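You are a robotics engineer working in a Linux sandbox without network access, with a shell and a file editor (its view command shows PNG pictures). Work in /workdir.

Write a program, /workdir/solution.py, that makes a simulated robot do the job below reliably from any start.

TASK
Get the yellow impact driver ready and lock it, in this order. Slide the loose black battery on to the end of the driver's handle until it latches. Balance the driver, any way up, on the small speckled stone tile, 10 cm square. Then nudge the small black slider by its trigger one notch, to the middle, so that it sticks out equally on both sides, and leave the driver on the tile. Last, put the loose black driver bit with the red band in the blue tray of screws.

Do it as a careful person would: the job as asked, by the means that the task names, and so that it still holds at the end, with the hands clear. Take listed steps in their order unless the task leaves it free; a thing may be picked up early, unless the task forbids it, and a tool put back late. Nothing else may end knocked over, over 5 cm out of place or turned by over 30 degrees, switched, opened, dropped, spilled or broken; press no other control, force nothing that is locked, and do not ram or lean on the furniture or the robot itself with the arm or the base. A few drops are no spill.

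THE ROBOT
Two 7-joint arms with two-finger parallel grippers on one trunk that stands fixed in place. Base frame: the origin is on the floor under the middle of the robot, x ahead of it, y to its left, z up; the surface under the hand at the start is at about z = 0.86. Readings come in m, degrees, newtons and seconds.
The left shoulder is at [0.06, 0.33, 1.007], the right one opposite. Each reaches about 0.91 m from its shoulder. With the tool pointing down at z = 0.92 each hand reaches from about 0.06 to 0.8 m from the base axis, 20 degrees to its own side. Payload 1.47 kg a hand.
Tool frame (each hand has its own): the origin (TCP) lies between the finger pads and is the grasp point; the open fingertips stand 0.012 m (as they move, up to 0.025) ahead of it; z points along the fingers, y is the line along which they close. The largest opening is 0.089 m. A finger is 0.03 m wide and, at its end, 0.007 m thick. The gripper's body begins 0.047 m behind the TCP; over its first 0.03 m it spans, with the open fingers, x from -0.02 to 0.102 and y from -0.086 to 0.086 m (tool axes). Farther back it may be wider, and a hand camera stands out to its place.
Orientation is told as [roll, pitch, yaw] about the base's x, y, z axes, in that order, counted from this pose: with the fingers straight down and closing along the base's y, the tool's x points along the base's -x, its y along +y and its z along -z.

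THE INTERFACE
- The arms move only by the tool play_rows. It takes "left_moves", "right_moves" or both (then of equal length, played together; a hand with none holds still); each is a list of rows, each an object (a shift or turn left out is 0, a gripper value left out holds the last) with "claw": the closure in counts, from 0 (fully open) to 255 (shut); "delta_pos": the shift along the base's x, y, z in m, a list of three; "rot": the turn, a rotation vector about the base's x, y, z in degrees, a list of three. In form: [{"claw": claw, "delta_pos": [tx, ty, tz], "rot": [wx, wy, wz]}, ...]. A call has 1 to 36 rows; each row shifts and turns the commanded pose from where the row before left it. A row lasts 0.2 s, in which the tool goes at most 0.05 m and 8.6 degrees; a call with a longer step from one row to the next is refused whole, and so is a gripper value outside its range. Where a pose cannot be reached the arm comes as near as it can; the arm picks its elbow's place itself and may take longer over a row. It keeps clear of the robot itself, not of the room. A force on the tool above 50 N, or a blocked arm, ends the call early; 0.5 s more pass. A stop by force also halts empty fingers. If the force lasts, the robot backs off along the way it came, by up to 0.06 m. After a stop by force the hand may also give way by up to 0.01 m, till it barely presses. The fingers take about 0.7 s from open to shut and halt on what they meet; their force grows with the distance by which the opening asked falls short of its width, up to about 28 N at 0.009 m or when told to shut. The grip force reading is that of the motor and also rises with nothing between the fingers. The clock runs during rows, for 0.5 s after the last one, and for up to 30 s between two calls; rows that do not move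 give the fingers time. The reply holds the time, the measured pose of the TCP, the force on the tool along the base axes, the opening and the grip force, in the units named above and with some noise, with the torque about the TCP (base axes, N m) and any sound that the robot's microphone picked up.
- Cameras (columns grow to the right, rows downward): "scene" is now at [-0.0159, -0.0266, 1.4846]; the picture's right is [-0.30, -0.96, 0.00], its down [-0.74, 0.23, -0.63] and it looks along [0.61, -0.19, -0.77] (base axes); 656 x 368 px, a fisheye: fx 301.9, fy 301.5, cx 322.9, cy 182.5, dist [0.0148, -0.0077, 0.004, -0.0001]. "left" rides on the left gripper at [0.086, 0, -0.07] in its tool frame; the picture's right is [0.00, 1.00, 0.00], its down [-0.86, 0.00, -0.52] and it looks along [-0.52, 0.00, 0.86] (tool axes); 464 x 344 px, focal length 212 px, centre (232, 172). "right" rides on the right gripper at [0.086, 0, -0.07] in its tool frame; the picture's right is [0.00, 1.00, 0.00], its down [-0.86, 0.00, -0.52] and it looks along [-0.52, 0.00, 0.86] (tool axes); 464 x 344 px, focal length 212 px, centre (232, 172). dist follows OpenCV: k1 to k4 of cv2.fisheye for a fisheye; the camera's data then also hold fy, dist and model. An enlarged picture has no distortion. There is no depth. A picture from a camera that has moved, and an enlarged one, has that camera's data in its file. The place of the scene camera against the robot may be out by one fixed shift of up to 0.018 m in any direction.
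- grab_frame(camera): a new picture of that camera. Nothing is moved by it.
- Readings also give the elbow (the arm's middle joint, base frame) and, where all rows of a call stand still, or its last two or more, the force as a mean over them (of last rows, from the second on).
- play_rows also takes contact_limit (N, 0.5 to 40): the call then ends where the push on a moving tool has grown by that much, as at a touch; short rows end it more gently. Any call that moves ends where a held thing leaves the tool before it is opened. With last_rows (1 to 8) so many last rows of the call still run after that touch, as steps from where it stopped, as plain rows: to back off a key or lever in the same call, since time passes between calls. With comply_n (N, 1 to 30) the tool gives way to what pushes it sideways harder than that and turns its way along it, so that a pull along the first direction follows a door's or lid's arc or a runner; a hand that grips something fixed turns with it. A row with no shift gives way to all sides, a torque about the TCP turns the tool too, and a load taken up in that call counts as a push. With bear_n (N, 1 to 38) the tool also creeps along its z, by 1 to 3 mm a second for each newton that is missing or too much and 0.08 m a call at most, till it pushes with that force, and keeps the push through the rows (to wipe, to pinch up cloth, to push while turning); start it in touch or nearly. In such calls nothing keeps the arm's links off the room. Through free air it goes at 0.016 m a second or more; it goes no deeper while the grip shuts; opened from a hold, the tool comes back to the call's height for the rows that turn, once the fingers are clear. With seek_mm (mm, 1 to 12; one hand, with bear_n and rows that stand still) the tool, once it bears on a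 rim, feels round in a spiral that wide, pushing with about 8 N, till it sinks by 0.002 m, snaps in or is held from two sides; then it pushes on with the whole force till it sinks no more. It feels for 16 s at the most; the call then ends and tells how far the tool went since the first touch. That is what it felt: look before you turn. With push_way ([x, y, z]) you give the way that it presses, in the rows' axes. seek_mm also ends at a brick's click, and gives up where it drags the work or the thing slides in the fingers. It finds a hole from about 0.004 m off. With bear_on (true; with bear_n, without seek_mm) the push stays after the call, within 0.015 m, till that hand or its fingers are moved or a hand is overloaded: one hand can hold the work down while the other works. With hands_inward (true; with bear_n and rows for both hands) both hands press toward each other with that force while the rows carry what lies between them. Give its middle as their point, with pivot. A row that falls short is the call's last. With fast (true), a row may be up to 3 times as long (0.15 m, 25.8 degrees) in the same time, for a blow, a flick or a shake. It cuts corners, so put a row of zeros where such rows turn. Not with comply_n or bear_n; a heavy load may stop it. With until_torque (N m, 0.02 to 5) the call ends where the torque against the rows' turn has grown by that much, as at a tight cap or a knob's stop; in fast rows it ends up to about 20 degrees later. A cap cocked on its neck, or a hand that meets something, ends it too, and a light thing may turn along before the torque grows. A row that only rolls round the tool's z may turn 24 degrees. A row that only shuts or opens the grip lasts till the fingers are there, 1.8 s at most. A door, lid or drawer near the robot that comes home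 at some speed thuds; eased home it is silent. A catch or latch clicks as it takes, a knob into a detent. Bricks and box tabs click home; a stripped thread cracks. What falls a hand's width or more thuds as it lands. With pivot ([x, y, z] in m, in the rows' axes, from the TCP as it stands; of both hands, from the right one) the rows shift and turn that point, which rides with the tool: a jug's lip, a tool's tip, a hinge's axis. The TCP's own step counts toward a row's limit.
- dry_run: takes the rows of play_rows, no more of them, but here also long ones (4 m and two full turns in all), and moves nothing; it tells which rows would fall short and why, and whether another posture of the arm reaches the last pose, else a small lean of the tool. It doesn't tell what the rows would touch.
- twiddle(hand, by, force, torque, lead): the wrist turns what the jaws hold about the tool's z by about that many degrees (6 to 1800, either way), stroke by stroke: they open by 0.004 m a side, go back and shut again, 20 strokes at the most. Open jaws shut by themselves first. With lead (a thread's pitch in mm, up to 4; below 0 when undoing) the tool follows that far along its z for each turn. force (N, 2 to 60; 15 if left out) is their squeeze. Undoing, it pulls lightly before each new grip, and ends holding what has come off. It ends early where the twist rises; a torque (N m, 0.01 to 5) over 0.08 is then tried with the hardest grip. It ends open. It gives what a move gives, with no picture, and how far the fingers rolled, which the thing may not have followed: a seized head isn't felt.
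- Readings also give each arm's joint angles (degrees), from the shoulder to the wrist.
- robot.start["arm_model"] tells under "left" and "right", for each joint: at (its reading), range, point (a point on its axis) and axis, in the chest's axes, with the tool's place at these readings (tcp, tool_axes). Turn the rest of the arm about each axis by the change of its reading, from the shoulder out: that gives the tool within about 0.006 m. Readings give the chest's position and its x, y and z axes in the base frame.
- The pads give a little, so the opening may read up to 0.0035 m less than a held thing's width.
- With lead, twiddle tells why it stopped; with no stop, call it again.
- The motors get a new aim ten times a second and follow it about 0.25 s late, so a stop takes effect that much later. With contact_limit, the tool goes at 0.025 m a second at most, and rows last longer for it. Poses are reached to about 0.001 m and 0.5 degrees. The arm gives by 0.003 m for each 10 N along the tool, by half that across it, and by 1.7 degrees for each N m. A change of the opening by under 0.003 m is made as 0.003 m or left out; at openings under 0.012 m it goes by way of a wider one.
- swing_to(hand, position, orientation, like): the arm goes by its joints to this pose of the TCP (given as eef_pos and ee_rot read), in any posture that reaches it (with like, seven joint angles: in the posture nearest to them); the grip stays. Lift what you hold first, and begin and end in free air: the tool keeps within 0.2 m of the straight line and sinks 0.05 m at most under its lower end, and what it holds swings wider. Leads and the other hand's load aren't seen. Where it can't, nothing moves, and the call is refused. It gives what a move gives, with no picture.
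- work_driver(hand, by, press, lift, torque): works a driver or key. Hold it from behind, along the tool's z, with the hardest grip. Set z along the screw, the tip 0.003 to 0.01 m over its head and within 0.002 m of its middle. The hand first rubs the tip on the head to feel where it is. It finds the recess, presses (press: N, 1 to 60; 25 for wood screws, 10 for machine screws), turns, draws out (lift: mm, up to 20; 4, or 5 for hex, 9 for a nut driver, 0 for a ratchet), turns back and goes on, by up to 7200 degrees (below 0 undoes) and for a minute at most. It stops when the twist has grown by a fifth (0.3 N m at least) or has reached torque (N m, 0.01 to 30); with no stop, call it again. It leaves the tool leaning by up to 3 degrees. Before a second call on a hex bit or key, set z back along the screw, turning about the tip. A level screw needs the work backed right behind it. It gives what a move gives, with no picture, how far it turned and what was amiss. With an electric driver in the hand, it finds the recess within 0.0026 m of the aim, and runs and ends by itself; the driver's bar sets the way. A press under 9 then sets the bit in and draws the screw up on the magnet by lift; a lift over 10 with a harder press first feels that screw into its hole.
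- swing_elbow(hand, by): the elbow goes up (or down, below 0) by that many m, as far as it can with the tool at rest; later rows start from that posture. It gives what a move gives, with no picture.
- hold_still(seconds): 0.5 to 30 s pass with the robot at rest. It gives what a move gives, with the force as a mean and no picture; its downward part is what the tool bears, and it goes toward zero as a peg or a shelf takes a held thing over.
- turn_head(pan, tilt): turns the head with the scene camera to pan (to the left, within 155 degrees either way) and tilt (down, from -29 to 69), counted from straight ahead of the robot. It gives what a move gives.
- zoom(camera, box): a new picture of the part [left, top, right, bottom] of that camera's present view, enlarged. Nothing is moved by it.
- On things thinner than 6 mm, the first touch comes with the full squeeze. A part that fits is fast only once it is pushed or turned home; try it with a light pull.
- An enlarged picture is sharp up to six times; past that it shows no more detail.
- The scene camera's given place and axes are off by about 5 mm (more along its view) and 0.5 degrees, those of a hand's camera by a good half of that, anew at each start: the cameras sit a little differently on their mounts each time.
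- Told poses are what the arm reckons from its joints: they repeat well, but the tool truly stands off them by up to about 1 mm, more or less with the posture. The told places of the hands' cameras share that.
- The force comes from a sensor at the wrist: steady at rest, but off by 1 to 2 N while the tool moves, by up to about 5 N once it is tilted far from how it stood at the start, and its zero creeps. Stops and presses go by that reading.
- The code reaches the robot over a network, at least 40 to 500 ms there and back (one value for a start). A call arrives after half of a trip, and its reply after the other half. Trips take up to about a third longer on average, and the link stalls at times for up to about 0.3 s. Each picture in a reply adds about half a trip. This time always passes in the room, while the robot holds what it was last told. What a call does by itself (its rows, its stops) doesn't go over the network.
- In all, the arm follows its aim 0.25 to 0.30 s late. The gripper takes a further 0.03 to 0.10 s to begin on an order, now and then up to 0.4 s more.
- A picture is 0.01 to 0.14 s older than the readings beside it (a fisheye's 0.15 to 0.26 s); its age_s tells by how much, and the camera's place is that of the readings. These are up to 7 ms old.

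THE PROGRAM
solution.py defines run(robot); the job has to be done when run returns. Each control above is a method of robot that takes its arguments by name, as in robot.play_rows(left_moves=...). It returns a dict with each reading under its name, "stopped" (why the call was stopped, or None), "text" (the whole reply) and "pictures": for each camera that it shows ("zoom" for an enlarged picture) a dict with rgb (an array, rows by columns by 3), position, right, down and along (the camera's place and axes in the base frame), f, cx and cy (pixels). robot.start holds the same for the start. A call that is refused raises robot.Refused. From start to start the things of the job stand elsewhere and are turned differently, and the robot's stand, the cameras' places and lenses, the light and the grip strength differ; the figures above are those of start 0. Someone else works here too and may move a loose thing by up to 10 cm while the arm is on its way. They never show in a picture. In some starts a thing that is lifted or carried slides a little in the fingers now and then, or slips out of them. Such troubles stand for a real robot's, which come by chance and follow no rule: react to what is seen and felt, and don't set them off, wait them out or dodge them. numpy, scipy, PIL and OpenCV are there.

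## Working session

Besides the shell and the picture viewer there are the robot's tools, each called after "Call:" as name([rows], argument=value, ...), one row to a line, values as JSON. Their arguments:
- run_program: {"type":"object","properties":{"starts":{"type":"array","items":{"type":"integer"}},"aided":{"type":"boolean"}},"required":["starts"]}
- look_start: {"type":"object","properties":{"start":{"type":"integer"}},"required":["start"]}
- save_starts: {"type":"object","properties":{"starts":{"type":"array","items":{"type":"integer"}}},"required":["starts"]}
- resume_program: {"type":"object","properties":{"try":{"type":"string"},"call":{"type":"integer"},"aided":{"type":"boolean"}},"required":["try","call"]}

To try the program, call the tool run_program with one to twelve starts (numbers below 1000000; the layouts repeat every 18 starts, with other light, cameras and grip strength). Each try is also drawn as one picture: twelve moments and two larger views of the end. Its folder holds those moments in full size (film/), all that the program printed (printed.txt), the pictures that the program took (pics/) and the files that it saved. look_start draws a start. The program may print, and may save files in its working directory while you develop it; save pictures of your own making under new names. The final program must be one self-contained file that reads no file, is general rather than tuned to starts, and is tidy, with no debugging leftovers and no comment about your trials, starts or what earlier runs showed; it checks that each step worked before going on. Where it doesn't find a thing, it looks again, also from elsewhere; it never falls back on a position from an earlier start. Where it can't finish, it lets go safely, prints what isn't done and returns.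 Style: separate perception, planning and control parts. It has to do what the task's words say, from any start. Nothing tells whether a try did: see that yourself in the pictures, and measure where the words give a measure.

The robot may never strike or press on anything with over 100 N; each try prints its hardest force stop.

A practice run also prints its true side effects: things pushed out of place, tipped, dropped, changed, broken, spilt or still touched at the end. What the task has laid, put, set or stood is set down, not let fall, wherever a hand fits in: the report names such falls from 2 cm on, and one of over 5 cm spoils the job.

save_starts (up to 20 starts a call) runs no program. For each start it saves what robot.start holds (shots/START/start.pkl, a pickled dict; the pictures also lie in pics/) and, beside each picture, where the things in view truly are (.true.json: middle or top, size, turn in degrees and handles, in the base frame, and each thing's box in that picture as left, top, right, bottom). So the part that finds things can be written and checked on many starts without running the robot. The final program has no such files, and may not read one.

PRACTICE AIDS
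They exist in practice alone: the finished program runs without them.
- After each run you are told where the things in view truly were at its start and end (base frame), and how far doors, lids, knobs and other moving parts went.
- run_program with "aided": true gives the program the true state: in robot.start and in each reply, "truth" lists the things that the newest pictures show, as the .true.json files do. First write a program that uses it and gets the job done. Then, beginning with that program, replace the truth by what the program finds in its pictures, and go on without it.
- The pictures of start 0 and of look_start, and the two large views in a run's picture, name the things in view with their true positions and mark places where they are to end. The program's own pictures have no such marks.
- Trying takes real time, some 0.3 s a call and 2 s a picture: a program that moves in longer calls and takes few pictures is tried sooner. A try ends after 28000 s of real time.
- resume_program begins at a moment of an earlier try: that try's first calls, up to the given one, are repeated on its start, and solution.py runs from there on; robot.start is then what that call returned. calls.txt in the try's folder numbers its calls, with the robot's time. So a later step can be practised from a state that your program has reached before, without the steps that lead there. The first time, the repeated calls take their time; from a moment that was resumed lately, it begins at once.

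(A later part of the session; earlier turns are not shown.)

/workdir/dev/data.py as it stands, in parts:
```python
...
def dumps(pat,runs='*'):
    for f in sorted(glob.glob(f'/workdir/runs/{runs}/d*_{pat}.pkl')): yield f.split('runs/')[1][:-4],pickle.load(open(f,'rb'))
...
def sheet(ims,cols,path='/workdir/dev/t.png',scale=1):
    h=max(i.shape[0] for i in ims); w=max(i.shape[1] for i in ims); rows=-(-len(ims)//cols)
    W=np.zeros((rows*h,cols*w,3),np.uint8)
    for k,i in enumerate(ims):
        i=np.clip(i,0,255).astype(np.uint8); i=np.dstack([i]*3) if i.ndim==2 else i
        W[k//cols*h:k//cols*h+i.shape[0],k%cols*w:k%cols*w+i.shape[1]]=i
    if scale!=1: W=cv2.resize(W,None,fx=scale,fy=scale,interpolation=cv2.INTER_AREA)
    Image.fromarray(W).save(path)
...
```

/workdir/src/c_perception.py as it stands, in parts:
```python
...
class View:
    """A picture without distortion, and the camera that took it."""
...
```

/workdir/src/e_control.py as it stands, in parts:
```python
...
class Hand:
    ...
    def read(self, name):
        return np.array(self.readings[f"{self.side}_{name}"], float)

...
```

```bash
cd /workdir; cat src/d_planning.py
```

```text
# ======================================================================================================================
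# Planning
# ======================================================================================================================

# Hand poses in the frames of the things.
BATTERY_GRIP = tool_pose((0, 0, 0.030), 0, 20)
TOP_GRIP = BATTERY_SEAT * BATTERY_GRIP
WATCH_GRIP = TOP_GRIP.moved((0.022, 0, 0))
HANDLE_GRIP = Pose((-0.0115, 0, 0.116), turn("y", -7)) * tool_pose((0, 0, 0), 90, 70)
HANDLE_APPROACH = HANDLE_GRIP.backed(0.09).raised(0.02)
FOOT_VIEW = TOP_GRIP.moved((-0.025, 0, 0.03))
SLIDE_RUN_UP = 0.035
HOVER = 0.075
CARRY_LIFT = 0.042
BIT_OPENING = 0.024
HOME = {"left": tool_pose((0.33, 0.21, 1.22), 190, 0), "right": tool_pose((0.33, -0.25, 1.22), 170, 0)}
HOME_POSTURE = {"left": (42, -28, -11, 100, -5, 107, -139), "right": (68, -36, -27, 100, -17, 112, -131)}
LONGEST_SPAN = 0.64
ELBOW_ROOM = 0.02


class Arm:
    """The kinematics of one arm."""

    def __init__(self, start, side):
        model = start["arm_model"][side]
        chest = Pose(start["chest position"], np.array(start["chest axes"]).T)
        self.readings = np.array(model["at"], float)
        self.limits = np.array(model["range"], float) + (4, -4)
        self.points = chest(model["point"])
        self.axes = np.array(model["axis"], float) @ chest.R.T
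        self.axes /= np.linalg.norm(self.axes, axis=1, keepdims=True)
        self.tool = chest * Pose(model["tcp"], np.array(model["tool_axes"]).T)
        self.roll_sense = np.sign(self.axes[6] @ self.tool.R[:, 2])

    def forward(self, joints):
        """The tool's pose, and a point and the direction of each joint's axis."""
        turns = Rotation.from_rotvec(self.axes * (joints - self.readings)[:, None], degrees=True).as_matrix()
        link, points, axes = Pose(), [], []
        for point, axis, R in zip(self.points, self.axes, turns):
            points.append(link(point))
            axes.append(link.R @ axis)
            link = link * Pose(point - R @ point, R)
        return link * self.tool, np.array(points), np.array(axes)

    def span(self, joints):
        """The distance from the shoulder to the wrist."""
        points = self.forward(joints)[1]
        return np.linalg.norm(points[4] - points[0])

    def solve(self, goal, joints, any_roll=False):
        """Joint angles near the given ones that reach the goal, or None. With any_roll the last may go round."""
        joints = np.array(joints, float)
        longest = max(LONGEST_SPAN, self.span(joints))
        for _ in range(40):
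            tool, points, axes = self.forward(joints)
            error = np.r_[goal.p - tool.p, 0.3 * np.radians(rotation_vector(goal.R @ tool.R.T))]
            if np.linalg.norm(error) < 0.001:
                in_range = self.limits[6, 0] <= joints[6] <= self.limits[6, 1]
                return joints if in_range and np.linalg.norm(points[4] - points[0]) <= longest else None
            jacobian = np.vstack([np.cross(axes, tool.p - points).T, 0.3 * axes.T])
            step = np.degrees(jacobian.T @ np.linalg.solve(jacobian @ jacobian.T + 2e-4 * np.eye(6), error))
            joints += step * min(1.0, 25 / np.abs(step).max())
            joints[:6] = np.clip(joints[:6], *self.limits[:6].T)
            if any_roll:
                joints[6] = wrap(joints[6])
        return None

    def follow(self, poses, joints):
        """The joint angles along a row of poses, or None where one is out of reach."""
        postures = []
        for pose in poses:
            joints = self.solve(pose, joints)
            if joints is None:
                return None
            postures.append(joints)
        return postures

    def posture(self, goal):
        """Joint angles with the elbow up that reach the goal, or None."""
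        seed = self.readings.copy()
        seed[0] += wrap(bearing(goal.p - self.points[0]) - bearing(self.tool.p - self.points[0])) * self.axes[0, 2]
        spin = rotation_vector(self.forward(seed)[0].R.T @ goal.R)[2]
        seed[6] = wrap(seed[6] + spin * self.roll_sense)
        return self.solve(goal, seed, any_roll=True)

    def balls(self, joints):
        """Balls (x, y, z, radius) that cover the forearm and the wrist."""
        tool, points, _ = self.forward(joints)
        line = np.vstack([np.linspace(points[3], points[4], 7), np.linspace(points[4], tool((0, 0, -0.247)), 3)])
        return np.column_stack([line, [0.065] * 6 + [0.05] * 4])


def hand_balls(opening, load=()):
    """Balls (x, y, z, radius) in the tool's frame that cover the hand and the parts that it carries."""
    tip, half = finger_reach(opening), opening / 2
    balls = [(x, side * (half + 0.005), tip - back, 0.006)
             for side in (-1, 1) for x in (-0.01, 0, 0.01) for back in (0.006, 0.016, 0.027, 0.04)]
    balls += [(0, side * y, tip - back, 0.013)
              for side in (-1, 1) for y, back in ((half + 0.014, 0.05), (0.55 * half + 0.049, 0.075))]
    balls += [(0, side * y, z, radius) for side in (-1, 0, 1)
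              for y, z, radius in ((0.03, -0.07, 0.028), (0.024, -0.1, 0.033), (0.018, -0.135, 0.038))]
    balls += [(0, 0, z, 0.045) for z in (-0.17, -0.21, -0.25)]
    balls += [(0.092, 0, -0.08, 0.02), (0.062, 0, -0.107, 0.012), (-0.04, 0, -0.1, 0.025)]
    balls += [(*corner, 0) for piece in load for corner in piece.corners]
    return np.array(balls)


def carried(balls, pose):
    return np.column_stack([pose(balls[:, :3]), balls[:, 3]])


class Room:
    """What a hand has to keep clear of: things, each part taken as a box, and the balls of the other hand."""

    def __init__(self, things, other_hand=None):
        self.other_hand = other_hand
        self.things = [(pose.inverse(), np.array([piece.corners.min(0) for piece in shape.parts]),
                        np.array([piece.corners.max(0) for piece in shape.parts])) for shape, pose in things]

    def clearance(self, balls):
        least = 1.0
        if self.other_hand is not None:
            gaps = np.linalg.norm(balls[:, None, :3] - self.other_hand[:, :3], axis=2)
            least = (gaps - balls[:, 3:] - self.other_hand[:, 3]).min()
        for into_thing, low, high in self.things:
            points = into_thing(balls[:, :3])[:, None]
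            outside = np.maximum(np.maximum(low - points, points - high), 0)
            least = min(least, (np.linalg.norm(outside, axis=2) - balls[:, 3:]).min())
        return least

    def leeway(self, arm, balls, poses):
        """The least clearance of hand and arm at these poses; below zero where one is out of reach."""
        least = min(self.clearance(carried(balls, pose)) for pose in poses)
        first = arm.posture(poses[0]) if least > 0 else None
        postures = None if first is None else arm.follow(poses, first)
        if postures is None:
            return -1.0
        return min(least, *(self.clearance(arm.balls(joints)) - ELBOW_ROOM for joints in postures))


class Path:
    """Straight legs through points, along which the hand swivels about the vertical and changes its lean."""

    def __init__(self, start, goal, vias=(), long_way=False):
        self.start = start
        self.swivel = wrap(bearing(goal.R[:, 1]) - bearing(start.R[:, 1]))
        if long_way:
            self.swivel -= np.copysign(360.0, self.swivel)
        self.tilt = rotation_vector(turn("z", -self.swivel) @ goal.R @ start.R.T)
        self.points = np.array([start.p, *vias, goal.p])
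        legs = np.diff(self.points, axis=0)
        self.lengths = np.linalg.norm(legs, axis=1)
        # The hand turns on the legs that go across, and keeps its bearing on those that go up or down.
        across = np.linalg.norm(legs[:, :2], axis=1) + 1e-6
        self.shares = np.r_[0, np.cumsum(across) / across.sum()]

    def poses(self, step, twist, ease=False):
        """Poses along the path, at most so far apart; with ease each leg starts and ends slowly."""
        poses, angle = [], np.hypot(self.swivel, np.linalg.norm(self.tilt))
        for leg, length in enumerate(self.lengths):
            first, last = self.shares[leg:leg + 2]
            count = int(np.ceil((1.5 if ease else 1) * max(length / step, angle * (last - first) / twist, 0.01)))
            for s in np.arange(1, count + 1) / count:
                s = s * s * (3 - 2 * s) if ease else s
                share = first + s * (last - first)
                tilt = Rotation.from_rotvec(share * self.tilt, degrees=True).as_matrix()
                poses.append(Pose(self.points[leg] + s * (self.points[leg + 1] - self.points[leg]),
                                  turn("z", share * self.swivel) @ tilt @ self.start.R))
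        return poses


def detours(start, goal):
    """Lists of points to go by, the shortest and lowest first: up to some height, across, and down."""
    options = [(0.0, [])]
    low, high = sorted((start[2], goal[2]))
    corners = [[]] + [[xy] for xy in product(np.arange(0.2, 0.63, 0.07), np.arange(-0.35, 0.43, 0.07))]
    for z, corner in product([high] + [z for z in (0.98, 1.06, 1.15, 1.22) if z > low + 0.01], corners):
        points = [np.r_[start[:2], max(z, start[2])], *(np.r_[xy, z] for xy in corner),
                  np.r_[goal[:2], max(z, goal[2])]]
        length = np.linalg.norm(np.diff([start, *points, goal], axis=0), axis=1).sum()
        vias = [point for point in points if min(np.linalg.norm(point - end) for end in (start, goal)) > 0.002]
        options.append((length + 0.05 * len(corner) + 0.5 * max(z - high, 0), vias))
    return [vias for _, vias in sorted(options, key=lambda option: option[0])]


def routes(arm, joints, start, goal, balls, room):
    """Paths to the goal that keep clear of the room, the best first; at last a few whose reach is in doubt."""
    tightest = min(room.clearance(carried(balls, pose)) for pose in (start, goal))
    doubtful = []
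    for margin, long_way in product((0.03, 0.012), (False, True)):
        margin = min(margin, tightest - 0.003)
        paths = (Path(start, goal, vias, long_way) for vias in detours(start.p, goal.p))
        clear = (path for path in paths
                 if room.clearance(np.vstack([carried(balls, pose) for pose in path.poses(0.02, 10)])) >= margin)
        for rank, path in enumerate(islice(clear, 25)):
            postures = arm.follow(path.poses(0.02, 10), joints)
            if postures is None:
                doubtful += [path] * (rank < 3)
            elif room.clearance(np.vstack([arm.balls(posture) for posture in postures])) > min(margin, 0.01):
                yield path
    yield from doubtful


def fitting_leeway(arms, driver, battery, others):
    """The least clearance that the hands have for fitting the battery to a driver that stands here."""
    if abs(wrap(driver.yaw - 180)) > 30 or not (0.34 < driver.p[0] < 0.5 and -0.18 < driver.p[1] < 0.02):
        return -1.0
    hand, grip = hand_balls(FULL_OPENING), battery * BATTERY_GRIP
    holding = carried(hand_balls(HANDLE_DEPTH), driver * HANDLE_GRIP)
    to_handle = [driver * HANDLE_APPROACH, driver * HANDLE_GRIP.backed(0.04), driver * HANDLE_GRIP]
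    to_battery = [grip.raised(height) for height in (HOVER, 0.04, 0.02, 0)]
    to_foot = [driver * FOOT_VIEW, driver * TOP_GRIP.moved((-0.015, 0, 0))]
    return min(Room([(BATTERY, battery), *others]).leeway(arms["right"], hand, to_handle),
               Room([(DRIVER, driver)], holding).leeway(arms["left"], hand, to_battery),
               Room([]).leeway(arms["left"], hand, to_foot))


def fitting_site(arms, battery, others, is_bare):
    """A free place on the table where the driver can stand for fitting, or None."""
    corners = np.vstack([piece.corners for piece in DRIVER.parts])
    body = np.column_stack([corners, np.zeros(len(corners))])
    ground = np.array([(x, y, 0) for x in np.arange(-0.07, 0.125, 0.01) for y in np.arange(-0.035, 0.04, 0.01)]
                      + [(x, y, 0) for x in np.arange(-0.03, 0.02, 0.01) for y in np.arange(0.04, 0.13, 0.01)])
    room, rated = Room([(BATTERY, battery), *others]), []
    for x, y, yaw in product(np.arange(0.37, 0.48, 0.02), np.arange(-0.16, 0.01, 0.02), (180, 165, 195)):
        site = upright(x, y, TABLE_Z, yaw)
        rating = (min(room.clearance(carried(body, site)), 0.03) + 0.2 * is_bare(site(ground)).mean()
                  - 0.05 * np.hypot(x - 0.43, y + 0.09) - 0.0002 * abs(yaw - 180))
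        rated.append((rating, site))
    best = None
    for rating, site in sorted(rated, key=lambda item: -item[0])[:40]:
        leeway = min(fitting_leeway(arms, site, battery, others), room.clearance(carried(body, site)))
        if leeway > 0.006 and (best is None or rating + min(leeway, 0.02) > best[0]):
            best = (rating + min(leeway, 0.02), site)


def foot_grip(arms, driver, site, room):
    """A hand and its grip on the driver's foot, in the driver's frame, to carry it to the site."""
    hand = hand_balls(FULL_OPENING)
    for lean, side, heading in product((0, -15, 15, -30, 30), ("right", "left"), (180, 0)):
        grip = tool_pose((-0.002, 0, 0.172), heading, lean)
        ends = [[(place * grip).raised(height) for height in (HOVER, 0)] for place in (driver, site)]
        if all(room.leeway(arms[side], hand, poses) > 0.01 for poses in ends):
            rolls = [arms[side].posture(poses[0])[6] for poses in ends]
            if abs(rolls[0] - rolls[1]) < 200:
                return side, grip
    raise Setback("no hand can move the driver")


def slider_touch(side, stand_off):
    """The shut fingers' pose, in the driver's frame, with their upper edge that far from the slider's middle."""
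    pose = tool_pose(SLIDER_MIDDLE + (0, side * stand_off, 0.002), 90 * side, 50)
    return pose * Pose((FINGER_HALF_WIDTH, 0, -finger_reach(0)))


def bit_grips():
    """Grips on the bit, in its frame, with the fingertips' lowest corner on the table, and what each costs."""
    grips = []
    for lean, roll, along, heading in product((0, 15, -15, 30, -30), (0, 9, -9), (0, 0.018, -0.018), (0, 180)):
        corner = Pose((-np.sign(lean) * 0.008, 0, -finger_reach(0)))
        grip = Pose((along, 0, 0), turn("x", roll)) * tool_pose((0, 0, 0), heading, lean) * corner
        grips.append((0.0003 * abs(lean) + 0.0015 * abs(roll) + 0.4 * abs(along),
                      grip.raised(0.007 * abs(np.sin(np.radians(lean))))))
    return sorted(grips, key=lambda item: item[0])


def bit_places(tray, is_free):
    """Places for the bit on the tray's floor with their ratings, those that are clear of the screws first."""
    ground = np.array([(x, y, 0) for x in np.arange(-0.042, 0.043, 0.006) for y in np.arange(-0.016, 0.017, 0.004)])
    places = []
    for x, y in product(np.arange(-0.03, 0.031, 0.015), np.arange(-0.036, 0.037, 0.006)):
        place = tray * Pose((x, y, TRAY_FLOOR_Z))
        places.append((is_free(place(ground)).mean() - 0.5 * abs(x) - 1.0 * abs(y), place))
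    return sorted(places, key=lambda item: -item[0])


def bit_place(arm, grip, places, room):
    """The first of the places that this grip can serve, with its rating; None if there is none."""
    hand = hand_balls(0.016)
    for rating, place in places[:25]:
        for pose in (place, place * upright(0, 0, 0, 180)):
            if room.leeway(arm, hand, [(pose * grip).raised(height) for height in (0.06, 0.03, 0.012)]) > 0.006:
                return rating, pose
    return None


def bit_plan(arms, bit, places, room):
    """The best way to move the bit, as (rating, hand, grip, place), or None."""
    hand, best = hand_balls(BIT_OPENING), None
    for (cost, grip), side in product(bit_grips(), ("left", "right")):
        bonus = 0.03 - cost - 0.002 * (side == "right")
        if best is not None and best[0] >= 0.02 + bonus + 0.02 * places[0][0]:
            continue
        leeway = room.leeway(arms[side], hand, [(bit * grip).raised(height) for height in (HOVER, 0.04, 0)])
        found = bit_place(arms[side], grip, places, room) if leeway > 0.003 else None
        if found is not None:
            rating = 2 * min(leeway, 0.01) + bonus + 0.02 * found[0]
            if best is None or rating > best[0]:
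                best = (rating, side, grip, found[1])
    return best


def stand_on_tile(arms, tile, side, tray, bit):
    """The driver's pose on the tile that turns that side to the right hand and leaves most room for the bit."""
    places = bit_places(tray, lambda points: np.ones(len(points)))
    around, best = Room([(TRAY, tray)]), None
    for yaw in (-30, -15, -45, 0, -60, 15):
        driver = upright(*tile.p[:2], TABLE_Z + TILE_HEIGHT, yaw + 180 * (side > 0))
        driver = driver.moved(driver.R @ (0.003, 0, 0))
        pushing = [driver * slider_touch(side, 0.07).raised(0.03), driver * slider_touch(side, 0.02)]
        holding = [(driver * WATCH_GRIP).raised(0.05), driver * WATCH_GRIP, driver * TOP_GRIP]
        leeway = min(around.leeway(arms["right"], hand_balls(0), pushing),
                     around.leeway(arms["left"], hand_balls(FULL_OPENING), holding))
        if leeway < 0:
            continue
        plan = bit and bit_plan(arms, bit, places, Room([(FITTED, driver), (TILE, tile), (TRAY, tray)]))
        rating = min(leeway, 0.02) + (plan[0] if plan else 0) - 0.0001 * abs(yaw + 30)
        if best is None or rating > best[0]:
            best = (rating, driver)
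    if best is None:
        raise Setback("the tile is out of reach")
    return best[1]
```

```bash
cd /workdir; cat src/e_control.py src/c_stub.py src/z_dev.py dev/data.py
```

```text
# ======================================================================================================================
# Control
# ======================================================================================================================

MOST_ROWS = 36


def claw_for(opening):
    return int(np.clip(round(255 * (1 - opening / FULL_OPENING)), 0, 255))


class Hand:
    """Moves one arm and keeps its latest readings."""

    def __init__(self, robot, side, readings):
        self.robot, self.side, self.readings = robot, side, readings
        self.arm = Arm(robot.start, side)
        self.load = []
        self.empty_force = np.zeros(3)

    def read(self, name):
        return np.array(self.readings[f"{self.side}_{name}"], float)

    @property
    def pose(self):
        turned = Rotation.from_euler("xyz", self.read("ee_rot"), degrees=True).as_matrix()
        return Pose(self.read("eef_pos"), turned @ TOOL_AT_ZERO)

    @property
    def opening(self):
        return float(self.read("width"))

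    @property
    def holds(self):
        return self.read("grasp_force") > 5 and self.opening > 0.002

    def force(self):
        """The force on the tool at rest, beyond what it read when it was last tared."""
        self.readings.update(self.robot.hold_still(seconds=0.5))
        return self.read("mean force") - self.empty_force

    def tare(self):
        self.empty_force = self.empty_force + self.force()

    def play(self, rows, touch=None):
        """Plays rows. With touch they end at that force, and the reply tells whether they did."""
        options = {} if touch is None else {"contact_limit": touch}
        for first in range(0, len(rows), MOST_ROWS):
            reply = self.robot.play_rows(**{f"{self.side}_moves": rows[first:first + MOST_ROWS]}, **options)
            self.readings.update(reply)
            if reply["stopped"]:
                if touch is None or "as much as was asked" not in reply["stopped"]:
                    raise Setback(f"the {self.side} hand was {reply['stopped']}")
                break
        return reply

    def rows_through(self, poses):
        return [{"delta_pos": (b.p - a.p).tolist(), "rot": rotation_vector(b.R @ a.R.T).tolist()}
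                for a, b in zip([self.pose] + poses, poses)]

    def follow(self, path, goal, touch=None):
        gentle = bool(self.load)
        poses = path.poses(0.03, 8, ease=True) if gentle else path.poses(0.04, 8)
        if self.play(self.rows_through(poses), touch)["stopped"]:
            raise Setback(f"the {self.side} hand met something on its way")
        if np.linalg.norm(self.pose.p - goal.p) > 0.006:
            raise Setback(f"the {self.side} hand fell short")

    def move(self, goal, touch=None):
        """Goes straight to the goal."""
        path = Path(self.pose, goal)
        if path.lengths.sum() > 0.001 or np.hypot(path.swivel, np.linalg.norm(path.tilt)) > 0.7:
            self.follow(path, goal, touch)

    def travel(self, goal, room):
        """Goes to the goal by a way that is in reach and clear of the room."""
        balls = hand_balls(self.opening, self.load)
        for path in routes(self.arm, self.read("joint angles"), self.pose, goal, balls, room):
            rows = self.rows_through(path.poses(0.08, 25))
            if len(rows) <= MOST_ROWS:
                if "would fall short" not in self.robot.dry_run(**{f"{self.side}_moves": rows})["text"]:
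                    return self.follow(path, goal)
        raise Setback(f"the {self.side} hand has no free way")

    def take_posture(self, joints):
        """Brings the arm into that posture and the hand back to where it is, if the arm finds a way."""
        if np.abs(self.read("joint angles") - joints).max() > 15:
            with suppress(self.robot.Refused):
                self.readings.update(self.robot.swing_to(hand=self.side, position=self.read("eef_pos").tolist(),
                                                         orientation=self.read("ee_rot").tolist(), like=list(joints)))

    def shift(self, vector, step=0.01, touch=None):
        """Shifts the commanded pose, so that a press across the way is kept."""
        count = int(np.ceil(np.linalg.norm(vector) / step - 1e-6)) or 1
        return self.play([{"delta_pos": (np.asarray(vector) / count).tolist()}] * count, touch)

    def lower_to_touch(self, depth, force=3.0):
        """Goes down slowly, by depth at most; tells whether it touched."""
        return bool(self.shift(-depth * UP, step=0.0015, touch=force)["stopped"])

    def set_opening(self, opening):
        self.play([{"claw": claw_for(opening)}])

    def grip(self, width, slack=0.005):
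        """Shuts the fingers and checks that they hold something of that width."""
        self.set_opening(0)
        if abs(self.opening - width) > slack:
            raise Setback(f"the {self.side} hand did not get its grip")

    def bear(self, push):
        """Moves up or down until the tool bears that upward force."""
        for _ in range(10):
            excess = self.force()[2] - push
            if abs(excess) < 1.2:
                return
            self.shift(np.clip(0.0004 * excess, -0.002, 0.002) * UP)

    def unload(self):
        """Lets what lies under the held thing take its weight, without pressing on it."""
        self.bear(0)

    def release(self, opening=FULL_OPENING):
        """Opens a little first, so that the thing settles between the fingers."""
        self.load = []
        self.set_opening(min(opening, self.opening + 0.007))
        if opening > self.opening + 0.004:
            self.set_opening(opening)


import pickle
def project(p,P):
    d=np.atleast_2d(P)-p['position']
    x,y,z=d@p['right'],d@p['down'],d@p['along']
    if p.get('model')=='fisheye':
        r=np.hypot(x,y); th=np.arctan2(r,z); k=p['dist']
        td=th*(1+k[0]*th**2+k[1]*th**4+k[2]*th**6+k[3]*th**8)
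        return np.column_stack([p['cx']+p['f']*td*x/r,p['cy']+p['fy']*td*y/r])
    return np.column_stack([p['cx']+p['f']*x/z,p['cy']+p['f']*y/z])
NAMES={'driver':'yellow impact driver','battery':'yellow impact driver battery','tile':'black countertop sample','tray':'screw tray','bit':'driver bit','slider':'yellow impact driver direction slider'}
def true_pose(name,t):
    c=np.array(t['centre']); P=upright(c[0],c[1],t['foot_top_z'][0],t['yaw'])
    if name=='driver': P=P*Pose((-0.0295,0,0))
    return P
class Eyes:
    def __init__(s,robot,readings): s.readings=readings; s.r=robot; s.n=0; s.T={}; s.surveyed=None
    def note(s,r):
        for t in r.get('truth',[]):
            for k,v in NAMES.items():
                if t['name']==v: s.T[k]=t
    def save(s,tag,**kw):
        s.n+=1; pickle.dump(dict(tag=tag,truth=dict(s.T),readings={k:v for k,v in s.readings.items() if k.startswith(('left_','right_'))},**kw),open('d%03d_%s.pkl'%(s.n,tag),'wb'))
    def shot(s,cam,pts,margin):
        r=s.r.grab_frame(camera=cam); s.note(r); p=r['pictures'][cam]
        uv=project(p,pts); H,W=p['rgb'].shape[:2]
        lo,hi=np.clip(uv.min(0),0,(W,H)),np.clip(uv.max(0),0,(W,H)); c=(lo+hi)/2; h=np.maximum((hi-lo)/2*margin,25)
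        hw=min(max(h[0],h[1]*W/H),W/2); hh=hw*H/W
        u=np.clip(c[0],hw,W-hw); v=np.clip(c[1],hh,H-hh)
        r=s.r.zoom(camera=cam,box=[int(u-hw),int(v-hh),int(u+hw),int(v+hh)]); s.note(r)
        return p,r['pictures']['zoom']
    def find(s,shape):
        if shape.name in('driver','tile') and (shape.name=='driver' or s.surveyed!='driver' and s.surveyed!='battery'):
            ps={}
            s.T={}
            r=s.r.zoom(camera='scene',box=[139,0,507,368]); s.note(r); ps['scene']=r['pictures']['zoom']
            for c in('left','right'):
                r=s.r.grab_frame(camera=c); s.note(r); ps[c]=r['pictures'][c]
            s.save('survey',**ps)
        s.surveyed=shape.name
        if shape.name not in s.T: raise Setback('cannot see '+shape.name)
        t=s.T[shape.name]
        if t['tilt']>8 and shape.name!='bit': print('TILTED',shape.name,t); raise SystemExit
        return true_pose(shape.name,t)
    def look(s,cam,shape,guess,front=()):
        old=s.T.pop(shape.name,None)
        p,z=s.shot(cam,guess(np.vstack([q.corners for q in shape.parts])),1.3)
        s.save('look_%s_%s'%(shape.name,cam),p=p,z=z,guess=(guess.p,guess.R),nparts=len(shape.parts))
        if shape.name not in s.T: print('   not in truth',shape.name); s.T[shape.name]=old
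        P=true_pose(shape.name,s.T[shape.name])
        if apart(P,guess)>0.02 or (s.T[shape.name]['tilt']>8 and shape.name!='bit'): print('   MOVED',shape.name,guess.p,guess.yaw,s.T[shape.name]); return None
        return P
    def look_in_hand(s,cam,shape,guess):
        p,z=s.shot(cam,guess(np.vstack([q.corners for q in DRIVER.parts])),1.1)
        s.save('inhand_%s'%cam,p=p,z=z,guess=(guess.p,guess.R),nparts=len(shape.parts))
        t=s.T['driver']; c=np.array(t['centre']); R=turn('z',t['yaw'])
        if len(shape.parts)>len(DRIVER.parts):
            d=R.T@(np.array(s.T['battery']['centre'])-c); pitch=bearing((d[2],d[0]))-bearing((0.111,-0.0295))
            if t['tilt']>=1: R=R@turn('y',np.sign(pitch)*t['tilt'])
            if t['tilt']>=1: print('   inhand',np.round(guess.inverse()(c)-(0.0295,0,0.088),4),round(pitch,1),t['tilt'])
        return Pose(c,R)*Pose((-0.0295,0,-0.088))
    def look_at_foot(s,guess,tool):
        r=s.r.grab_frame(camera='left'); s.note(r); p=r['pictures']['left']
        r=s.r.zoom(camera='left',box=[82,0,382,222]); s.note(r)
        s.save('foot',p=p,z=r['pictures']['zoom'],tool=(tool.p,tool.R))
        0 and print('   foot',s.T['driver']['centre'],s.T['driver']['yaw'],s.T['driver']['tilt'],'batt in tool',tool.inverse()(s.T['battery']['centre']).round(4),s.T['battery']['tilt'])
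        return true_pose('driver',s.T['driver'])
    def slider_offset(s,driver,hidden_side=0):
        p,z=s.shot('left',driver([[0,-0.03,0.058],[0,0.03,0.058]]),2.0)
        s.save('slider',z=z,guess=(driver.p,driver.R),hidden=hidden_side)
        return -s.T['slider']['now']
    def bare_table(s,driver): return lambda pts: np.ones(len(pts))
    def free_floor(s,tray): return lambda pts: np.ones(len(pts))

# ---- DEV
import traceback,time
_play=Hand.play
def play(self,rows,touch=None):
    try:
        r=_play(self,rows,touch)
    finally:
        r0=self.readings
        ex=[l for l in r0['text'].split('\n') if l.startswith('heard')]
        P=self.pose
        LOG.write('%6.1f %s n%d p%s h%.0f F%s M%s w%.4f q%s %s %s\n'%(r0['time_s'],self.side[0],len(rows),P.p.round(4).tolist(),bearing(P.R[:,1])+90,self.read('contact_force').tolist(),self.read('moment').tolist(),self.opening,self.read('joint angles').round().astype(int).tolist(),ex or '',(r0['stopped'] or '')[:110])); LOG.flush()
    return r
Hand.play=play
LOG=open('log.txt','w')
def _wrap(name):
    f=getattr(Job,name)
    def g(self,*a,**k):
        LOG.write('== %s %s\n'%(name,[getattr(x,'name',getattr(x,'side',x if isinstance(x,(int,float)) else '')) for x in a])); t=time.process_time()
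        r=f(self,*a,**k)
        if name in('slide_battery','renew_grip'): print('  ',name,a,r)
        return r
    setattr(Job,name,g)
for _n in 'survey approach take lift set_down let_go move_driver hold_handle fetch_battery renew_grip slide_battery balance_driver steady_driver nudge_slider stow_bit'.split(): _wrap(_n)
def trouble(self,e):
    LOG.write('!! %s\n'%e); LOG.write(' '.join(l.split(', in ')[-1] for l in traceback.format_exc().split('\n') if l.startswith('  File'))+'\n')
    self.n_trouble=getattr(self,'n_trouble',0)+1
    if self.n_trouble>=MAXT: raise SystemExit
Job.trouble=trouble
MAXT=6
def run(robot):
    try: Job(robot).run()
    except SystemExit: print('gave up')
    print('cpu',round(time.process_time()))
import pickle,glob,json,time,sys
exec(''.join(open('/workdir/src/'+f).read() for f in ['a_geometry.py','c_perception.py','d_planning.py']))
from PIL import Image
NAMES={'driver':'yellow impact driver','battery':'yellow impact driver battery','tile':'black countertop sample','tray':'screw tray','bit':'driver bit','slider':'yellow impact driver direction slider'}
SH={'driver':DRIVER,'battery':BATTERY,'tile':TILE,'tray':TRAY,'bit':BIT}
def true_pose(name,t):
    c=np.array(t['centre']); z=t['foot_top_z'][0]
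    if name=='bit': z=c[2]-0.0035
    if name=='driver': z=c[2]-0.088
    if name=='battery': z=c[2]-0.023
    P=upright(c[0],c[1],z,t['yaw'])
    if name=='driver': P=P*Pose((-0.0295,0,0))
    return P
def dumps(pat,runs='*'):
    for f in sorted(glob.glob(f'/workdir/runs/{runs}/d*_{pat}.pkl')): yield f.split('runs/')[1][:-4],pickle.load(open(f,'rb'))
def shot(s):
    st=pickle.load(open(f'/workdir/shots/{s}/start.pkl','rb')); T={}
    for c in ['scene','right','left']:
        for t in json.load(open(f'/workdir/shots/{s}/pics/000_{c}.true.json'))['things']:
            for k,v in NAMES.items():
                if t['name']==v: T[k]=t
    return st,T
def sheet(ims,cols,path='/workdir/dev/t.png',scale=1):
    h=max(i.shape[0] for i in ims); w=max(i.shape[1] for i in ims); rows=-(-len(ims)//cols)
    W=np.zeros((rows*h,cols*w,3),np.uint8)
    for k,i in enumerate(ims):
        i=np.clip(i,0,255).astype(np.uint8); i=np.dstack([i]*3) if i.ndim==2 else i
        W[k//cols*h:k//cols*h+i.shape[0],k%cols*w:k%cols*w+i.shape[1]]=i
    if scale!=1: W=cv2.resize(W,None,fx=scale,fy=scale,interpolation=cv2.INTER_AREA)
    Image.fromarray(W).save(path)
def outline(rgb,lab,col=(0,255,0)):
    e=(lab!=np.roll(lab,1,0))|(lab!=np.roll(lab,1,1)); o=np.clip(rgb,0,255).astype(np.uint8).copy(); o[e]=col; return o
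```

```bash
cd /workdir; cat src/f_job.py
```

```text
# ======================================================================================================================
# The job
# ======================================================================================================================

SLIDER_TOLERANCE = 0.0007
MOST_SETBACKS = 10


class Job:
    def __init__(self, robot):
        readings = dict(robot.start)
        self.robot = robot
        self.left, self.right = Hand(robot, "left", readings), Hand(robot, "right", readings)
        self.hands = {"left": self.left, "right": self.right}
        self.arms = {side: hand.arm for side, hand in self.hands.items()}
        self.eyes = Eyes(robot, readings)
        self.at = {}
        self.taken = {}
        self.slider_side = None
        self.latched = self.balanced = self.locked = self.stowed = False

    # ------------------------------------------------------------------------------------------------ what is where

    @property
    def driver_shape(self):
        return FITTED if self.latched else DRIVER

    def things(self, *without):
        shapes = (self.driver_shape, BATTERY, TILE, TRAY, BIT)
        return [(shape, self.at[shape.name]) for shape in shapes if shape.name in self.at and shape.name not in without]

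    def room(self, hand, *without):
        other = self.right if hand is self.left else self.left
        return Room(self.things("bit", *without), carried(hand_balls(other.opening), other.pose))

    def send_home(self, hand):
        if np.linalg.norm(hand.pose.p - HOME[hand.side].p) > 0.01:
            hand.travel(HOME[hand.side], self.room(hand))
        hand.take_posture(HOME_POSTURE[hand.side])

    def survey(self):
        """Takes both hands out of the way, the higher one first, and finds all the things."""
        for hand in sorted(self.hands.values(), key=lambda hand: -hand.pose.p[2]):
            self.send_home(hand)
        self.at = {}
        for shape in (self.driver_shape, BATTERY, TILE, TRAY, BIT):
            if not (shape is BATTERY and self.latched):
                self.at[shape.name] = self.eyes.find(shape)

    def approach(self, hand, shape, *stages):
        """Brings the hand to poses in the thing's frame, one after the other, and looks again at each."""
        hand.travel(self.at[shape.name] * stages[0], self.room(hand))
        for stage in stages:
            expected = self.at[shape.name]
            hand.move(expected * stage)
            seen = self.eyes.look(hand.side, shape, expected)
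            if seen is None or apart(seen, expected) > 0.025:
                raise Setback(f"the {shape.name} is not where it was")
            self.at[shape.name] = seen
            hand.move(seen * stage)
        return seen

    # ------------------------------------------------------------------------------------------ taking and setting down

    def take(self, hand, shape, grip, width):
        """Goes straight to the grip and shuts the hand on the thing."""
        goal = self.at[shape.name] * grip
        hand.move(goal, touch=5)
        hand.tare()
        hand.grip(width)
        hand.load = placed(shape.parts, grip.inverse())
        self.taken[hand.side] = (shape.name, goal)

    def lift(self, hand, height, weight):
        hand.move(hand.pose.raised(height))
        if abs(hand.force()[2] + weight) > 0.3 * weight + 1:
            raise Setback(f"the {hand.side} hand does not bear the weight it should")

    def held_pose(self, hand, shape, grip):
        """The grip as it is now, for the thing may have slid in the fingers."""
        seen = self.eyes.look_in_hand(hand.side, shape, hand.pose * grip.inverse())
        if seen is not None:
            grip = seen.inverse() * hand.pose
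            hand.load = placed(shape.parts, grip.inverse())
        return grip

    def set_down(self, hand, goal, opening=FULL_OPENING):
        """Lowers what the hand holds until it rests, and lets go."""
        if not hand.lower_to_touch(hand.pose.p[2] - goal.p[2] + 0.008):
            raise Setback("nothing lies under what is to be set down")
        hand.unload()
        hand.release(opening)

    def put_back(self, hand):
        name, goal = self.taken[hand.side]
        if apart(hand.pose, goal) > 0.01:
            hand.move(hand.pose.raised(0.01), touch=8)
            hand.travel(goal.raised(CARRY_LIFT), self.room(hand, name))
        self.set_down(hand, goal)

    def let_go(self):
        """Puts back what the hands carry, opens them and draws them back."""
        for hand in (self.left, self.right):
            if hand.load and hand.holds:
                self.put_back(hand)
            if hand.holds:
                hand.release()
            hand.load = []
            if Room(self.things()).clearance(carried(hand_balls(hand.opening), hand.pose)) < 0.025:
                hand.move(hand.pose.backed(0.06).raised(0.01))

    # ------------------------------------------------------------------------------------------------- the battery

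    def move_driver(self):
        """Carries the driver by its foot to where both hands can work on it."""
        others = self.things("driver", "battery")
        site = fitting_site(self.arms, self.at["battery"], others, self.eyes.bare_table(self.at["driver"]))
        if site is None:
            raise Setback("there is no room to fit the battery")
        side, grip = foot_grip(self.arms, self.at["driver"], site, Room(self.things("driver", "bit")))
        hand = self.hands[side]
        hand.set_opening(FULL_OPENING)
        self.approach(hand, DRIVER, grip.raised(HOVER), grip.raised(0.035))
        self.take(hand, DRIVER, grip, FOOT_WIDTH)
        self.lift(hand, CARRY_LIFT, DRIVER_WEIGHT)
        hand.travel((site * grip).raised(CARRY_LIFT), self.room(hand, "driver"))
        self.set_down(hand, site * grip)
        self.at["driver"] = site
        hand.move(hand.pose.raised(0.05))

    def hold_handle(self):
        self.right.set_opening(FULL_OPENING)
        driver = self.approach(self.right, DRIVER, HANDLE_APPROACH, HANDLE_GRIP.backed(0.06))
        if fitting_leeway(self.arms, driver, self.at["battery"], self.things("driver", "battery", "bit")) < 0:
            raise Setback("the driver no longer stands where the battery can be fitted")
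        self.right.move(driver * HANDLE_GRIP, touch=4)
        self.right.grip(HANDLE_DEPTH)

    def fetch_battery(self):
        self.left.set_opening(FULL_OPENING)
        battery = self.approach(self.left, BATTERY, BATTERY_GRIP.raised(HOVER), BATTERY_GRIP.raised(0.045))
        self.take(self.left, BATTERY, BATTERY_GRIP, BATTERY_WIDTH)
        self.lift(self.left, 0.025, BATTERY_WEIGHT)
        away = (battery.p - self.at["driver"].p) * (1, 1, 0)
        self.left.move(self.left.pose.moved(0.04 * away / np.linalg.norm(away)).raised(0.02))
        self.left.travel(self.at["driver"] * FOOT_VIEW, self.room(self.left, "battery"))

    def rest_battery(self, forward, sideways):
        """Lowers the battery on to the foot; gives how much higher than usual the hand then stands."""
        goal = self.at["driver"] * TOP_GRIP.moved((forward, sideways, 0))
        self.left.move(goal.at_height(self.left.pose.p[2]))
        if not self.left.lower_to_touch(self.left.pose.p[2] - goal.p[2] + 0.008):
            raise Setback("the battery did not come to rest on the foot")
        return self.left.pose.p[2] - goal.p[2]

    def renew_grip(self):
        """Lets the foot bear the battery and takes it again, level and deep in the fingers."""
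        hand, load = self.left, self.left.load
        hand.move(hand.pose.raised(0.008))
        self.rest_battery(0.018, 0)
        hand.unload()
        hand.release(BATTERY_WIDTH + 0.007)
        hand.move(self.at["driver"] * TOP_GRIP.moved((0.018, 0, 0)))
        hand.grip(BATTERY_WIDTH)
        hand.load = load
        hand.move(hand.pose.raised(0.008))

    def slide_battery(self, sideways, press):
        """Rests the battery on the front of the foot and slides it to the rear; tells whether it then holds."""
        hand, driver = self.left, self.at["driver"]
        rear = -driver.R[:, 0]
        if self.rest_battery(SLIDE_RUN_UP, sideways) > 0.003:
            self.renew_grip()
            self.rest_battery(SLIDE_RUN_UP, sideways)
        hand.shift((SLIDE_RUN_UP - 0.014) * rear)
        hand.bear(press - BATTERY_WEIGHT)
        while (hand.pose.p - driver.p) @ rear < 0.009:
            reply = hand.shift(0.002 * rear)
            if "heard" in reply["text"] or (hand.read("contact_force") - hand.empty_force) @ -rear > 0.6 * press + 5:
                break
        hand.bear(-2)
        return self.battery_holds()

    def battery_holds(self):
        """Tries the latch with a light pull upward."""
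        hand, seat_z = self.left, self.left.pose.p[2]
        while hand.pose.p[2] < seat_z + 0.005:
            hand.shift(0.0012 * UP)
            if hand.force()[2] < -BATTERY_WEIGHT - 3:
                hand.unload()
                return True
        return False

    def fit_battery(self):
        others = self.things("driver", "battery", "bit")
        if fitting_leeway(self.arms, self.at["driver"], self.at["battery"], others) < 0.004:
            self.move_driver()
            self.survey()
            return
        self.hold_handle()
        self.fetch_battery()
        for sideways, press in ((0, 10), (0, 14), (0.004, 12), (-0.004, 12), (0, 20)):
            self.left.move(self.at["driver"] * FOOT_VIEW)
            self.at["driver"] = self.eyes.look_at_foot(self.at["driver"], self.left.pose) or self.at["driver"]
            if self.slide_battery(sideways, press):
                break
            self.left.move(self.left.pose.raised(0.015), touch=8)
        else:
            raise Setback("the battery does not latch")
        self.latched = True
        del self.at["battery"]
        self.left.release()
        self.left.move(self.at["driver"] * WATCH_GRIP)
        self.slider_side = np.sign(self.eyes.slider_offset(self.at["driver"]) or -1)
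        self.take(self.left, FITTED, TOP_GRIP, BATTERY_WIDTH)
        self.right.release()
        self.right.move(self.at["driver"] * HANDLE_APPROACH)
        self.right.move(self.right.pose.backed(0.03).raised(0.08))
        print("The battery is latched.")

    # ---------------------------------------------------------------------------------------------------- the tile

    def balance_driver(self):
        hand = self.left
        if not hand.load:
            hand.set_opening(FULL_OPENING)
            self.approach(hand, FITTED, WATCH_GRIP.moved((0.03, 0, 0.055)), TOP_GRIP.raised(0.045))
            self.take(hand, FITTED, TOP_GRIP, BATTERY_WIDTH)
        stand = stand_on_tile(self.arms, self.at["tile"], self.slider_side, self.at["tray"], self.at.get("bit"))
        self.lift(hand, TABLE_Z + CARRY_LIFT - self.at["driver"].p[2], DRIVER_WEIGHT + BATTERY_WEIGHT)
        grip = self.held_pose(hand, FITTED, TOP_GRIP)
        for _ in range(4):
            hand.travel(stand.at_height(TABLE_Z + CARRY_LIFT) * grip, self.room(hand, "driver"))
            expected = self.at["tile"]
            tile = self.eyes.look("left", TILE, expected, [(FITTED, hand.pose * grip.inverse())])
            self.at["tile"] = tile = tile or self.eyes.find(TILE)
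            if apart(tile, expected) < 0.008:
                break
            stand = stand_on_tile(self.arms, tile, self.slider_side, self.at["tray"], self.at.get("bit"))
        grip = self.held_pose(hand, FITTED, grip)
        hand.move(stand.raised(0.014) * grip)
        self.set_down(hand, stand * grip)
        self.at["driver"] = stand
        hand.move(stand * WATCH_GRIP)
        seen = self.eyes.look("left", FITTED, stand)
        if seen is None or apart(seen, self.at["tile"]) > 0.025:
            raise Setback("the driver does not stand on the tile")
        self.at["driver"] = seen
        self.balanced = True
        print("The driver stands on the tile.")

    # -------------------------------------------------------------------------------------------------- the slider

    def steady_driver(self):
        hand = self.left
        if np.linalg.norm(hand.pose.p - (self.at["driver"] * WATCH_GRIP).p) > 0.015:
            hand.set_opening(FULL_OPENING)
            self.approach(hand, FITTED, WATCH_GRIP.moved((0.03, 0, 0.055)), WATCH_GRIP.raised(0.045))
        hand.move(self.at["driver"] * WATCH_GRIP, touch=4)
        hand.grip(BATTERY_WIDTH)

    def nudge_slider(self, offset):
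        """Pushes the end that sticks out more, in small steps, while the left camera watches the other end."""
        hand, driver, side = self.right, self.at["driver"], np.sign(offset)
        clear = driver * slider_touch(side, 0.07).raised(0.03)
        hand.set_opening(0)
        hand.travel(clear, self.room(hand))
        hand.move(driver * slider_touch(side, 0.05))
        hand.move(driver * slider_touch(side, SLIDER_HALF_LENGTH + abs(offset) + 0.004), touch=4)
        hand.tare()
        inward = -side * driver.R[:, 1]
        while abs(driver.inverse()(hand.pose.p)[1]) > abs(slider_touch(side, SLIDER_HALF_LENGTH - 0.005).p[1]):
            left_to_go = side * self.eyes.slider_offset(driver, hidden_side=side)
            if left_to_go < 0.0003 or hand.force() @ -inward > 25:
                break
            hand.shift(np.clip(0.5 * left_to_go, 0.0004, 0.0012) * inward)
        hand.move(driver * slider_touch(side, 0.05))
        hand.move(clear)

    def centre_slider(self):
        self.send_home(self.right)
        self.steady_driver()
        for _ in range(4):
            offset = self.eyes.slider_offset(self.at["driver"])
            if offset is None:
                raise Setback("the slider cannot be seen")
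            if abs(offset) < SLIDER_TOLERANCE:
                break
            if np.sign(offset) != self.slider_side:
                self.slider_side, self.balanced = np.sign(offset), False
                raise Setback("the slider sticks out on the far side")
            self.nudge_slider(offset)
        else:
            raise Setback("the slider does not come to the middle")
        self.left.release()
        self.left.move(self.left.pose.backed(0.055))
        self.locked = True
        print(f"The slider is {1000 * abs(offset):.1f} mm from the middle.")
        self.survey()

    # ----------------------------------------------------------------------------------------------------- the bit

    def stow_bit(self):
        places = bit_places(self.at["tray"], self.eyes.free_floor(self.at["tray"]))
        plan = bit_plan(self.arms, self.at["bit"], places, Room(self.things("bit")))
        if plan is None:
            raise Setback("no hand can get at the bit")
        _, side, grip, place = plan
        hand = self.hands[side]
        hand.set_opening(BIT_OPENING)
        bit = self.approach(hand, BIT, grip.raised(HOVER), grip.raised(0.03))
        hand.move((bit * grip).raised(0.01))
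        if not hand.lower_to_touch(0.018):
            raise Setback("the fingers did not find the table")
        hand.shift(0.0015 * UP)
        hand.tare()
        hand.grip(BIT_THICKNESS, slack=0.004)
        hand.load = placed(BIT.parts, grip.inverse())
        self.taken[side] = (BIT.name, hand.pose)
        hand.move(hand.pose.raised(0.06))
        hand.travel((place * grip).raised(0.06), self.room(hand))
        hand.move((place * grip).raised(0.02), touch=4)
        self.set_down(hand, place * grip, opening=0.016)
        hand.move(hand.pose.raised(0.07))
        self.survey()
        inside = self.at["tray"].inverse()(self.at["bit"].p)
        self.stowed = abs(inside[0]) < 0.085 and abs(inside[1]) < 0.06
        if self.stowed:
            print("The bit lies in the tray.")

    # ------------------------------------------------------------------------------------------------ the whole job

    def open_steps(self):
        steps = ((self.latched, self.fit_battery, "fitting the battery"),
                 (self.balanced, self.balance_driver, "balancing the driver on the tile"),
                 (self.locked, self.centre_slider, "centring the slider"),
                 (self.stowed, self.stow_bit, "putting the bit in the tray"))
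        return [(step, name) for done, step, name in steps if not done]

    def run(self):
        self.robot.turn_head(pan=0, tilt=54)
        for _ in range(MOST_SETBACKS):
            try:
                self.let_go()
                self.survey()
                for _ in range(8):
                    if not self.open_steps():
                        return
                    self.open_steps()[0][0]()
            except (Setback, self.robot.Refused) as trouble:
                print(f"Setback: {trouble}.")
                self.trouble(trouble)
        print("Not done:", "; ".join(name for _, name in self.open_steps()))


def run(robot):
    Job(robot).run()
```

```bash
cd /workdir; ls shots; for r in runs/018* runs/019* runs/020*; do echo $r; ls $r | grep pkl | sed 's/.pkl//' | tr '\n' ' '; echo; done; cat dev/t_col.py | head -50
```

```text
0
1
10
11
12
13
14
15
16
17
2
3
4
5
6
7
8
9
runs/018_start10
d001_survey d002_look_driver_right d003_survey d004_look_driver_right d005_look_battery_left d006_foot d007_slider d008_inhand_left d009_look_tile_left d010_inhand_left d011_look_driver_left d012_slider d013_slider d014_slider d015_slider d016_slider d017_slider d018_slider d019_slider d020_slider 
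runs/018_start5
d001_survey d002_look_driver_right d003_look_battery_left d004_foot d005_slider d006_inhand_left d007_look_tile_left d008_inhand_left d009_look_driver_left d010_slider d011_survey d012_look_driver_left d013_slider d014_slider d015_slider d016_slider d017_slider d018_slider d019_slider d020_slider d021_slider d022_slider d023_slider d024_survey d025_look_bit_left d026_survey 
runs/019_start0
d001_survey d002_look_driver_right d003_look_driver_right d004_look_battery_left d005_look_battery_left d006_foot 
runs/019_start11
d001_survey d002_look_driver_right d003_look_driver_right d004_survey d005_look_driver_right d006_look_driver_right d007_look_battery_left d008_look_battery_left d009_foot d010_slider d011_inhand_left d012_look_tile_left d013_inhand_left d014_look_driver_left d015_slider d016_slider d017_slider d018_slider d019_slider d020_slider d021_slider d022_slider d023_slider d024_slider d025_survey d026_look_bit_left d027_look_bit_left 
runs/019_start16
d001_survey d002_look_driver_right d003_look_driver_right d004_look_battery_left d005_look_battery_left d006_foot d007_foot d008_foot d009_foot d010_foot 
runs/019_start2
d001_survey d002_look_driver_right d003_look_driver_right d004_look_battery_left d005_look_battery_left d006_foot d007_slider d008_inhand_left d009_look_tile_left d010_inhand_left d011_look_driver_left d012_slider d013_slider d014_slider d015_slider d016_slider d017_slider d018_slider d019_slider d020_slider d021_slider d022_slider d023_survey d024_look_bit_left d025_look_bit_left d026_survey 
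runs/019_start4
d001_survey d002_look_driver_right d003_look_driver_right d004_look_battery_left d005_look_battery_left d006_foot d007_foot d008_slider d009_inhand_left d010_look_tile_left d011_inhand_left d012_look_driver_left d013_slider d014_slider d015_slider d016_slider d017_slider d018_slider d019_slider d020_slider d021_slider d022_slider d023_survey d024_look_bit_right d025_look_bit_right d026_survey 
runs/019_start8
d001_survey d002_look_driver_right d003_look_driver_right d004_look_battery_left d005_look_battery_left d006_foot d007_slider d008_inhand_left d009_look_tile_left d010_inhand_left d011_look_driver_left d012_slider d013_slider d014_slider d015_slider d016_slider d017_slider d018_slider d019_slider d020_slider d021_slider d022_slider d023_slider d024_survey d025_look_bit_right d026_look_bit_right d027_survey 
runs/020_start3
d001_survey d002_look_driver_right 
exec(open('/workdir/dev/data.py').read())
G=np.array([(x,y,0.86) for x in np.arange(0.25,0.6,0.01) for y in np.arange(-0.3,0.3,0.01)])
def wood(v):
    uv=v.pixels(G).round().astype(int); H,W=v.rgb.shape[:2]; ok=(uv>=0).all(1)&(uv<(W,H)).all(1)
    c=v.rgb[uv[ok,1],uv[ok,0]]; hsv=cv2.cvtColor(c[None]/255,cv2.COLOR_RGB2HSV)[0]
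    m=(hsv[:,0]>10)&(hsv[:,0]<42)&(hsv[:,1]>0.2)&(hsv[:,1]<0.6)&(hsv[:,2]>0.3)
    return np.median(c[m],0),m.sum()
for n,d in dumps('survey','01[5-9]*'):
    if 'd001' in n: print(n[:11],[ (wood(View(d[c]))[0].round().astype(int).tolist()) for c in('scene','left','right')])
print([wood(View(shot(s)[0]['pictures']['left']))[0].round().astype(int).tolist() for s in range(18)])
ims=[]
for n,d in dumps('look_*','019_start2'):
    nm=n.split('_')[-2]; v=View(d['z']); P=true_pose(nm,d['truth'][nm]); sh=FITTED if d['nparts']==len(FITTED.parts) else SH[nm]
    ims.append(outline(v.rgb,paint(v,far_to_near(sh.parts,P.inverse()(v.camera.p)),P)))
for n,d in list(dumps('inhand_left','019_start2'))+list(dumps('foot','019_start2')):
    v=View(d['z']); P=true_pose('driver',d['truth']['driver']); sh=FITTED if 'inh' in n else DRIVER
    ims.append(outline(v.rgb,paint(v,far_to_near(sh.parts,P.inverse()(v.camera.p)),P)))
sheet(ims,4)
```

```bash
cd /workdir; cat > dev/v1.py <<'E'
exec(open('/workdir/dev/data.py').read())
ims=[View(d['scene']).rgb for n,d in dumps('survey','01[89]*') if 'd001' in n][:4]
sheet(ims,2)
E
python dev/v1.py
```

```text
(no output)
```

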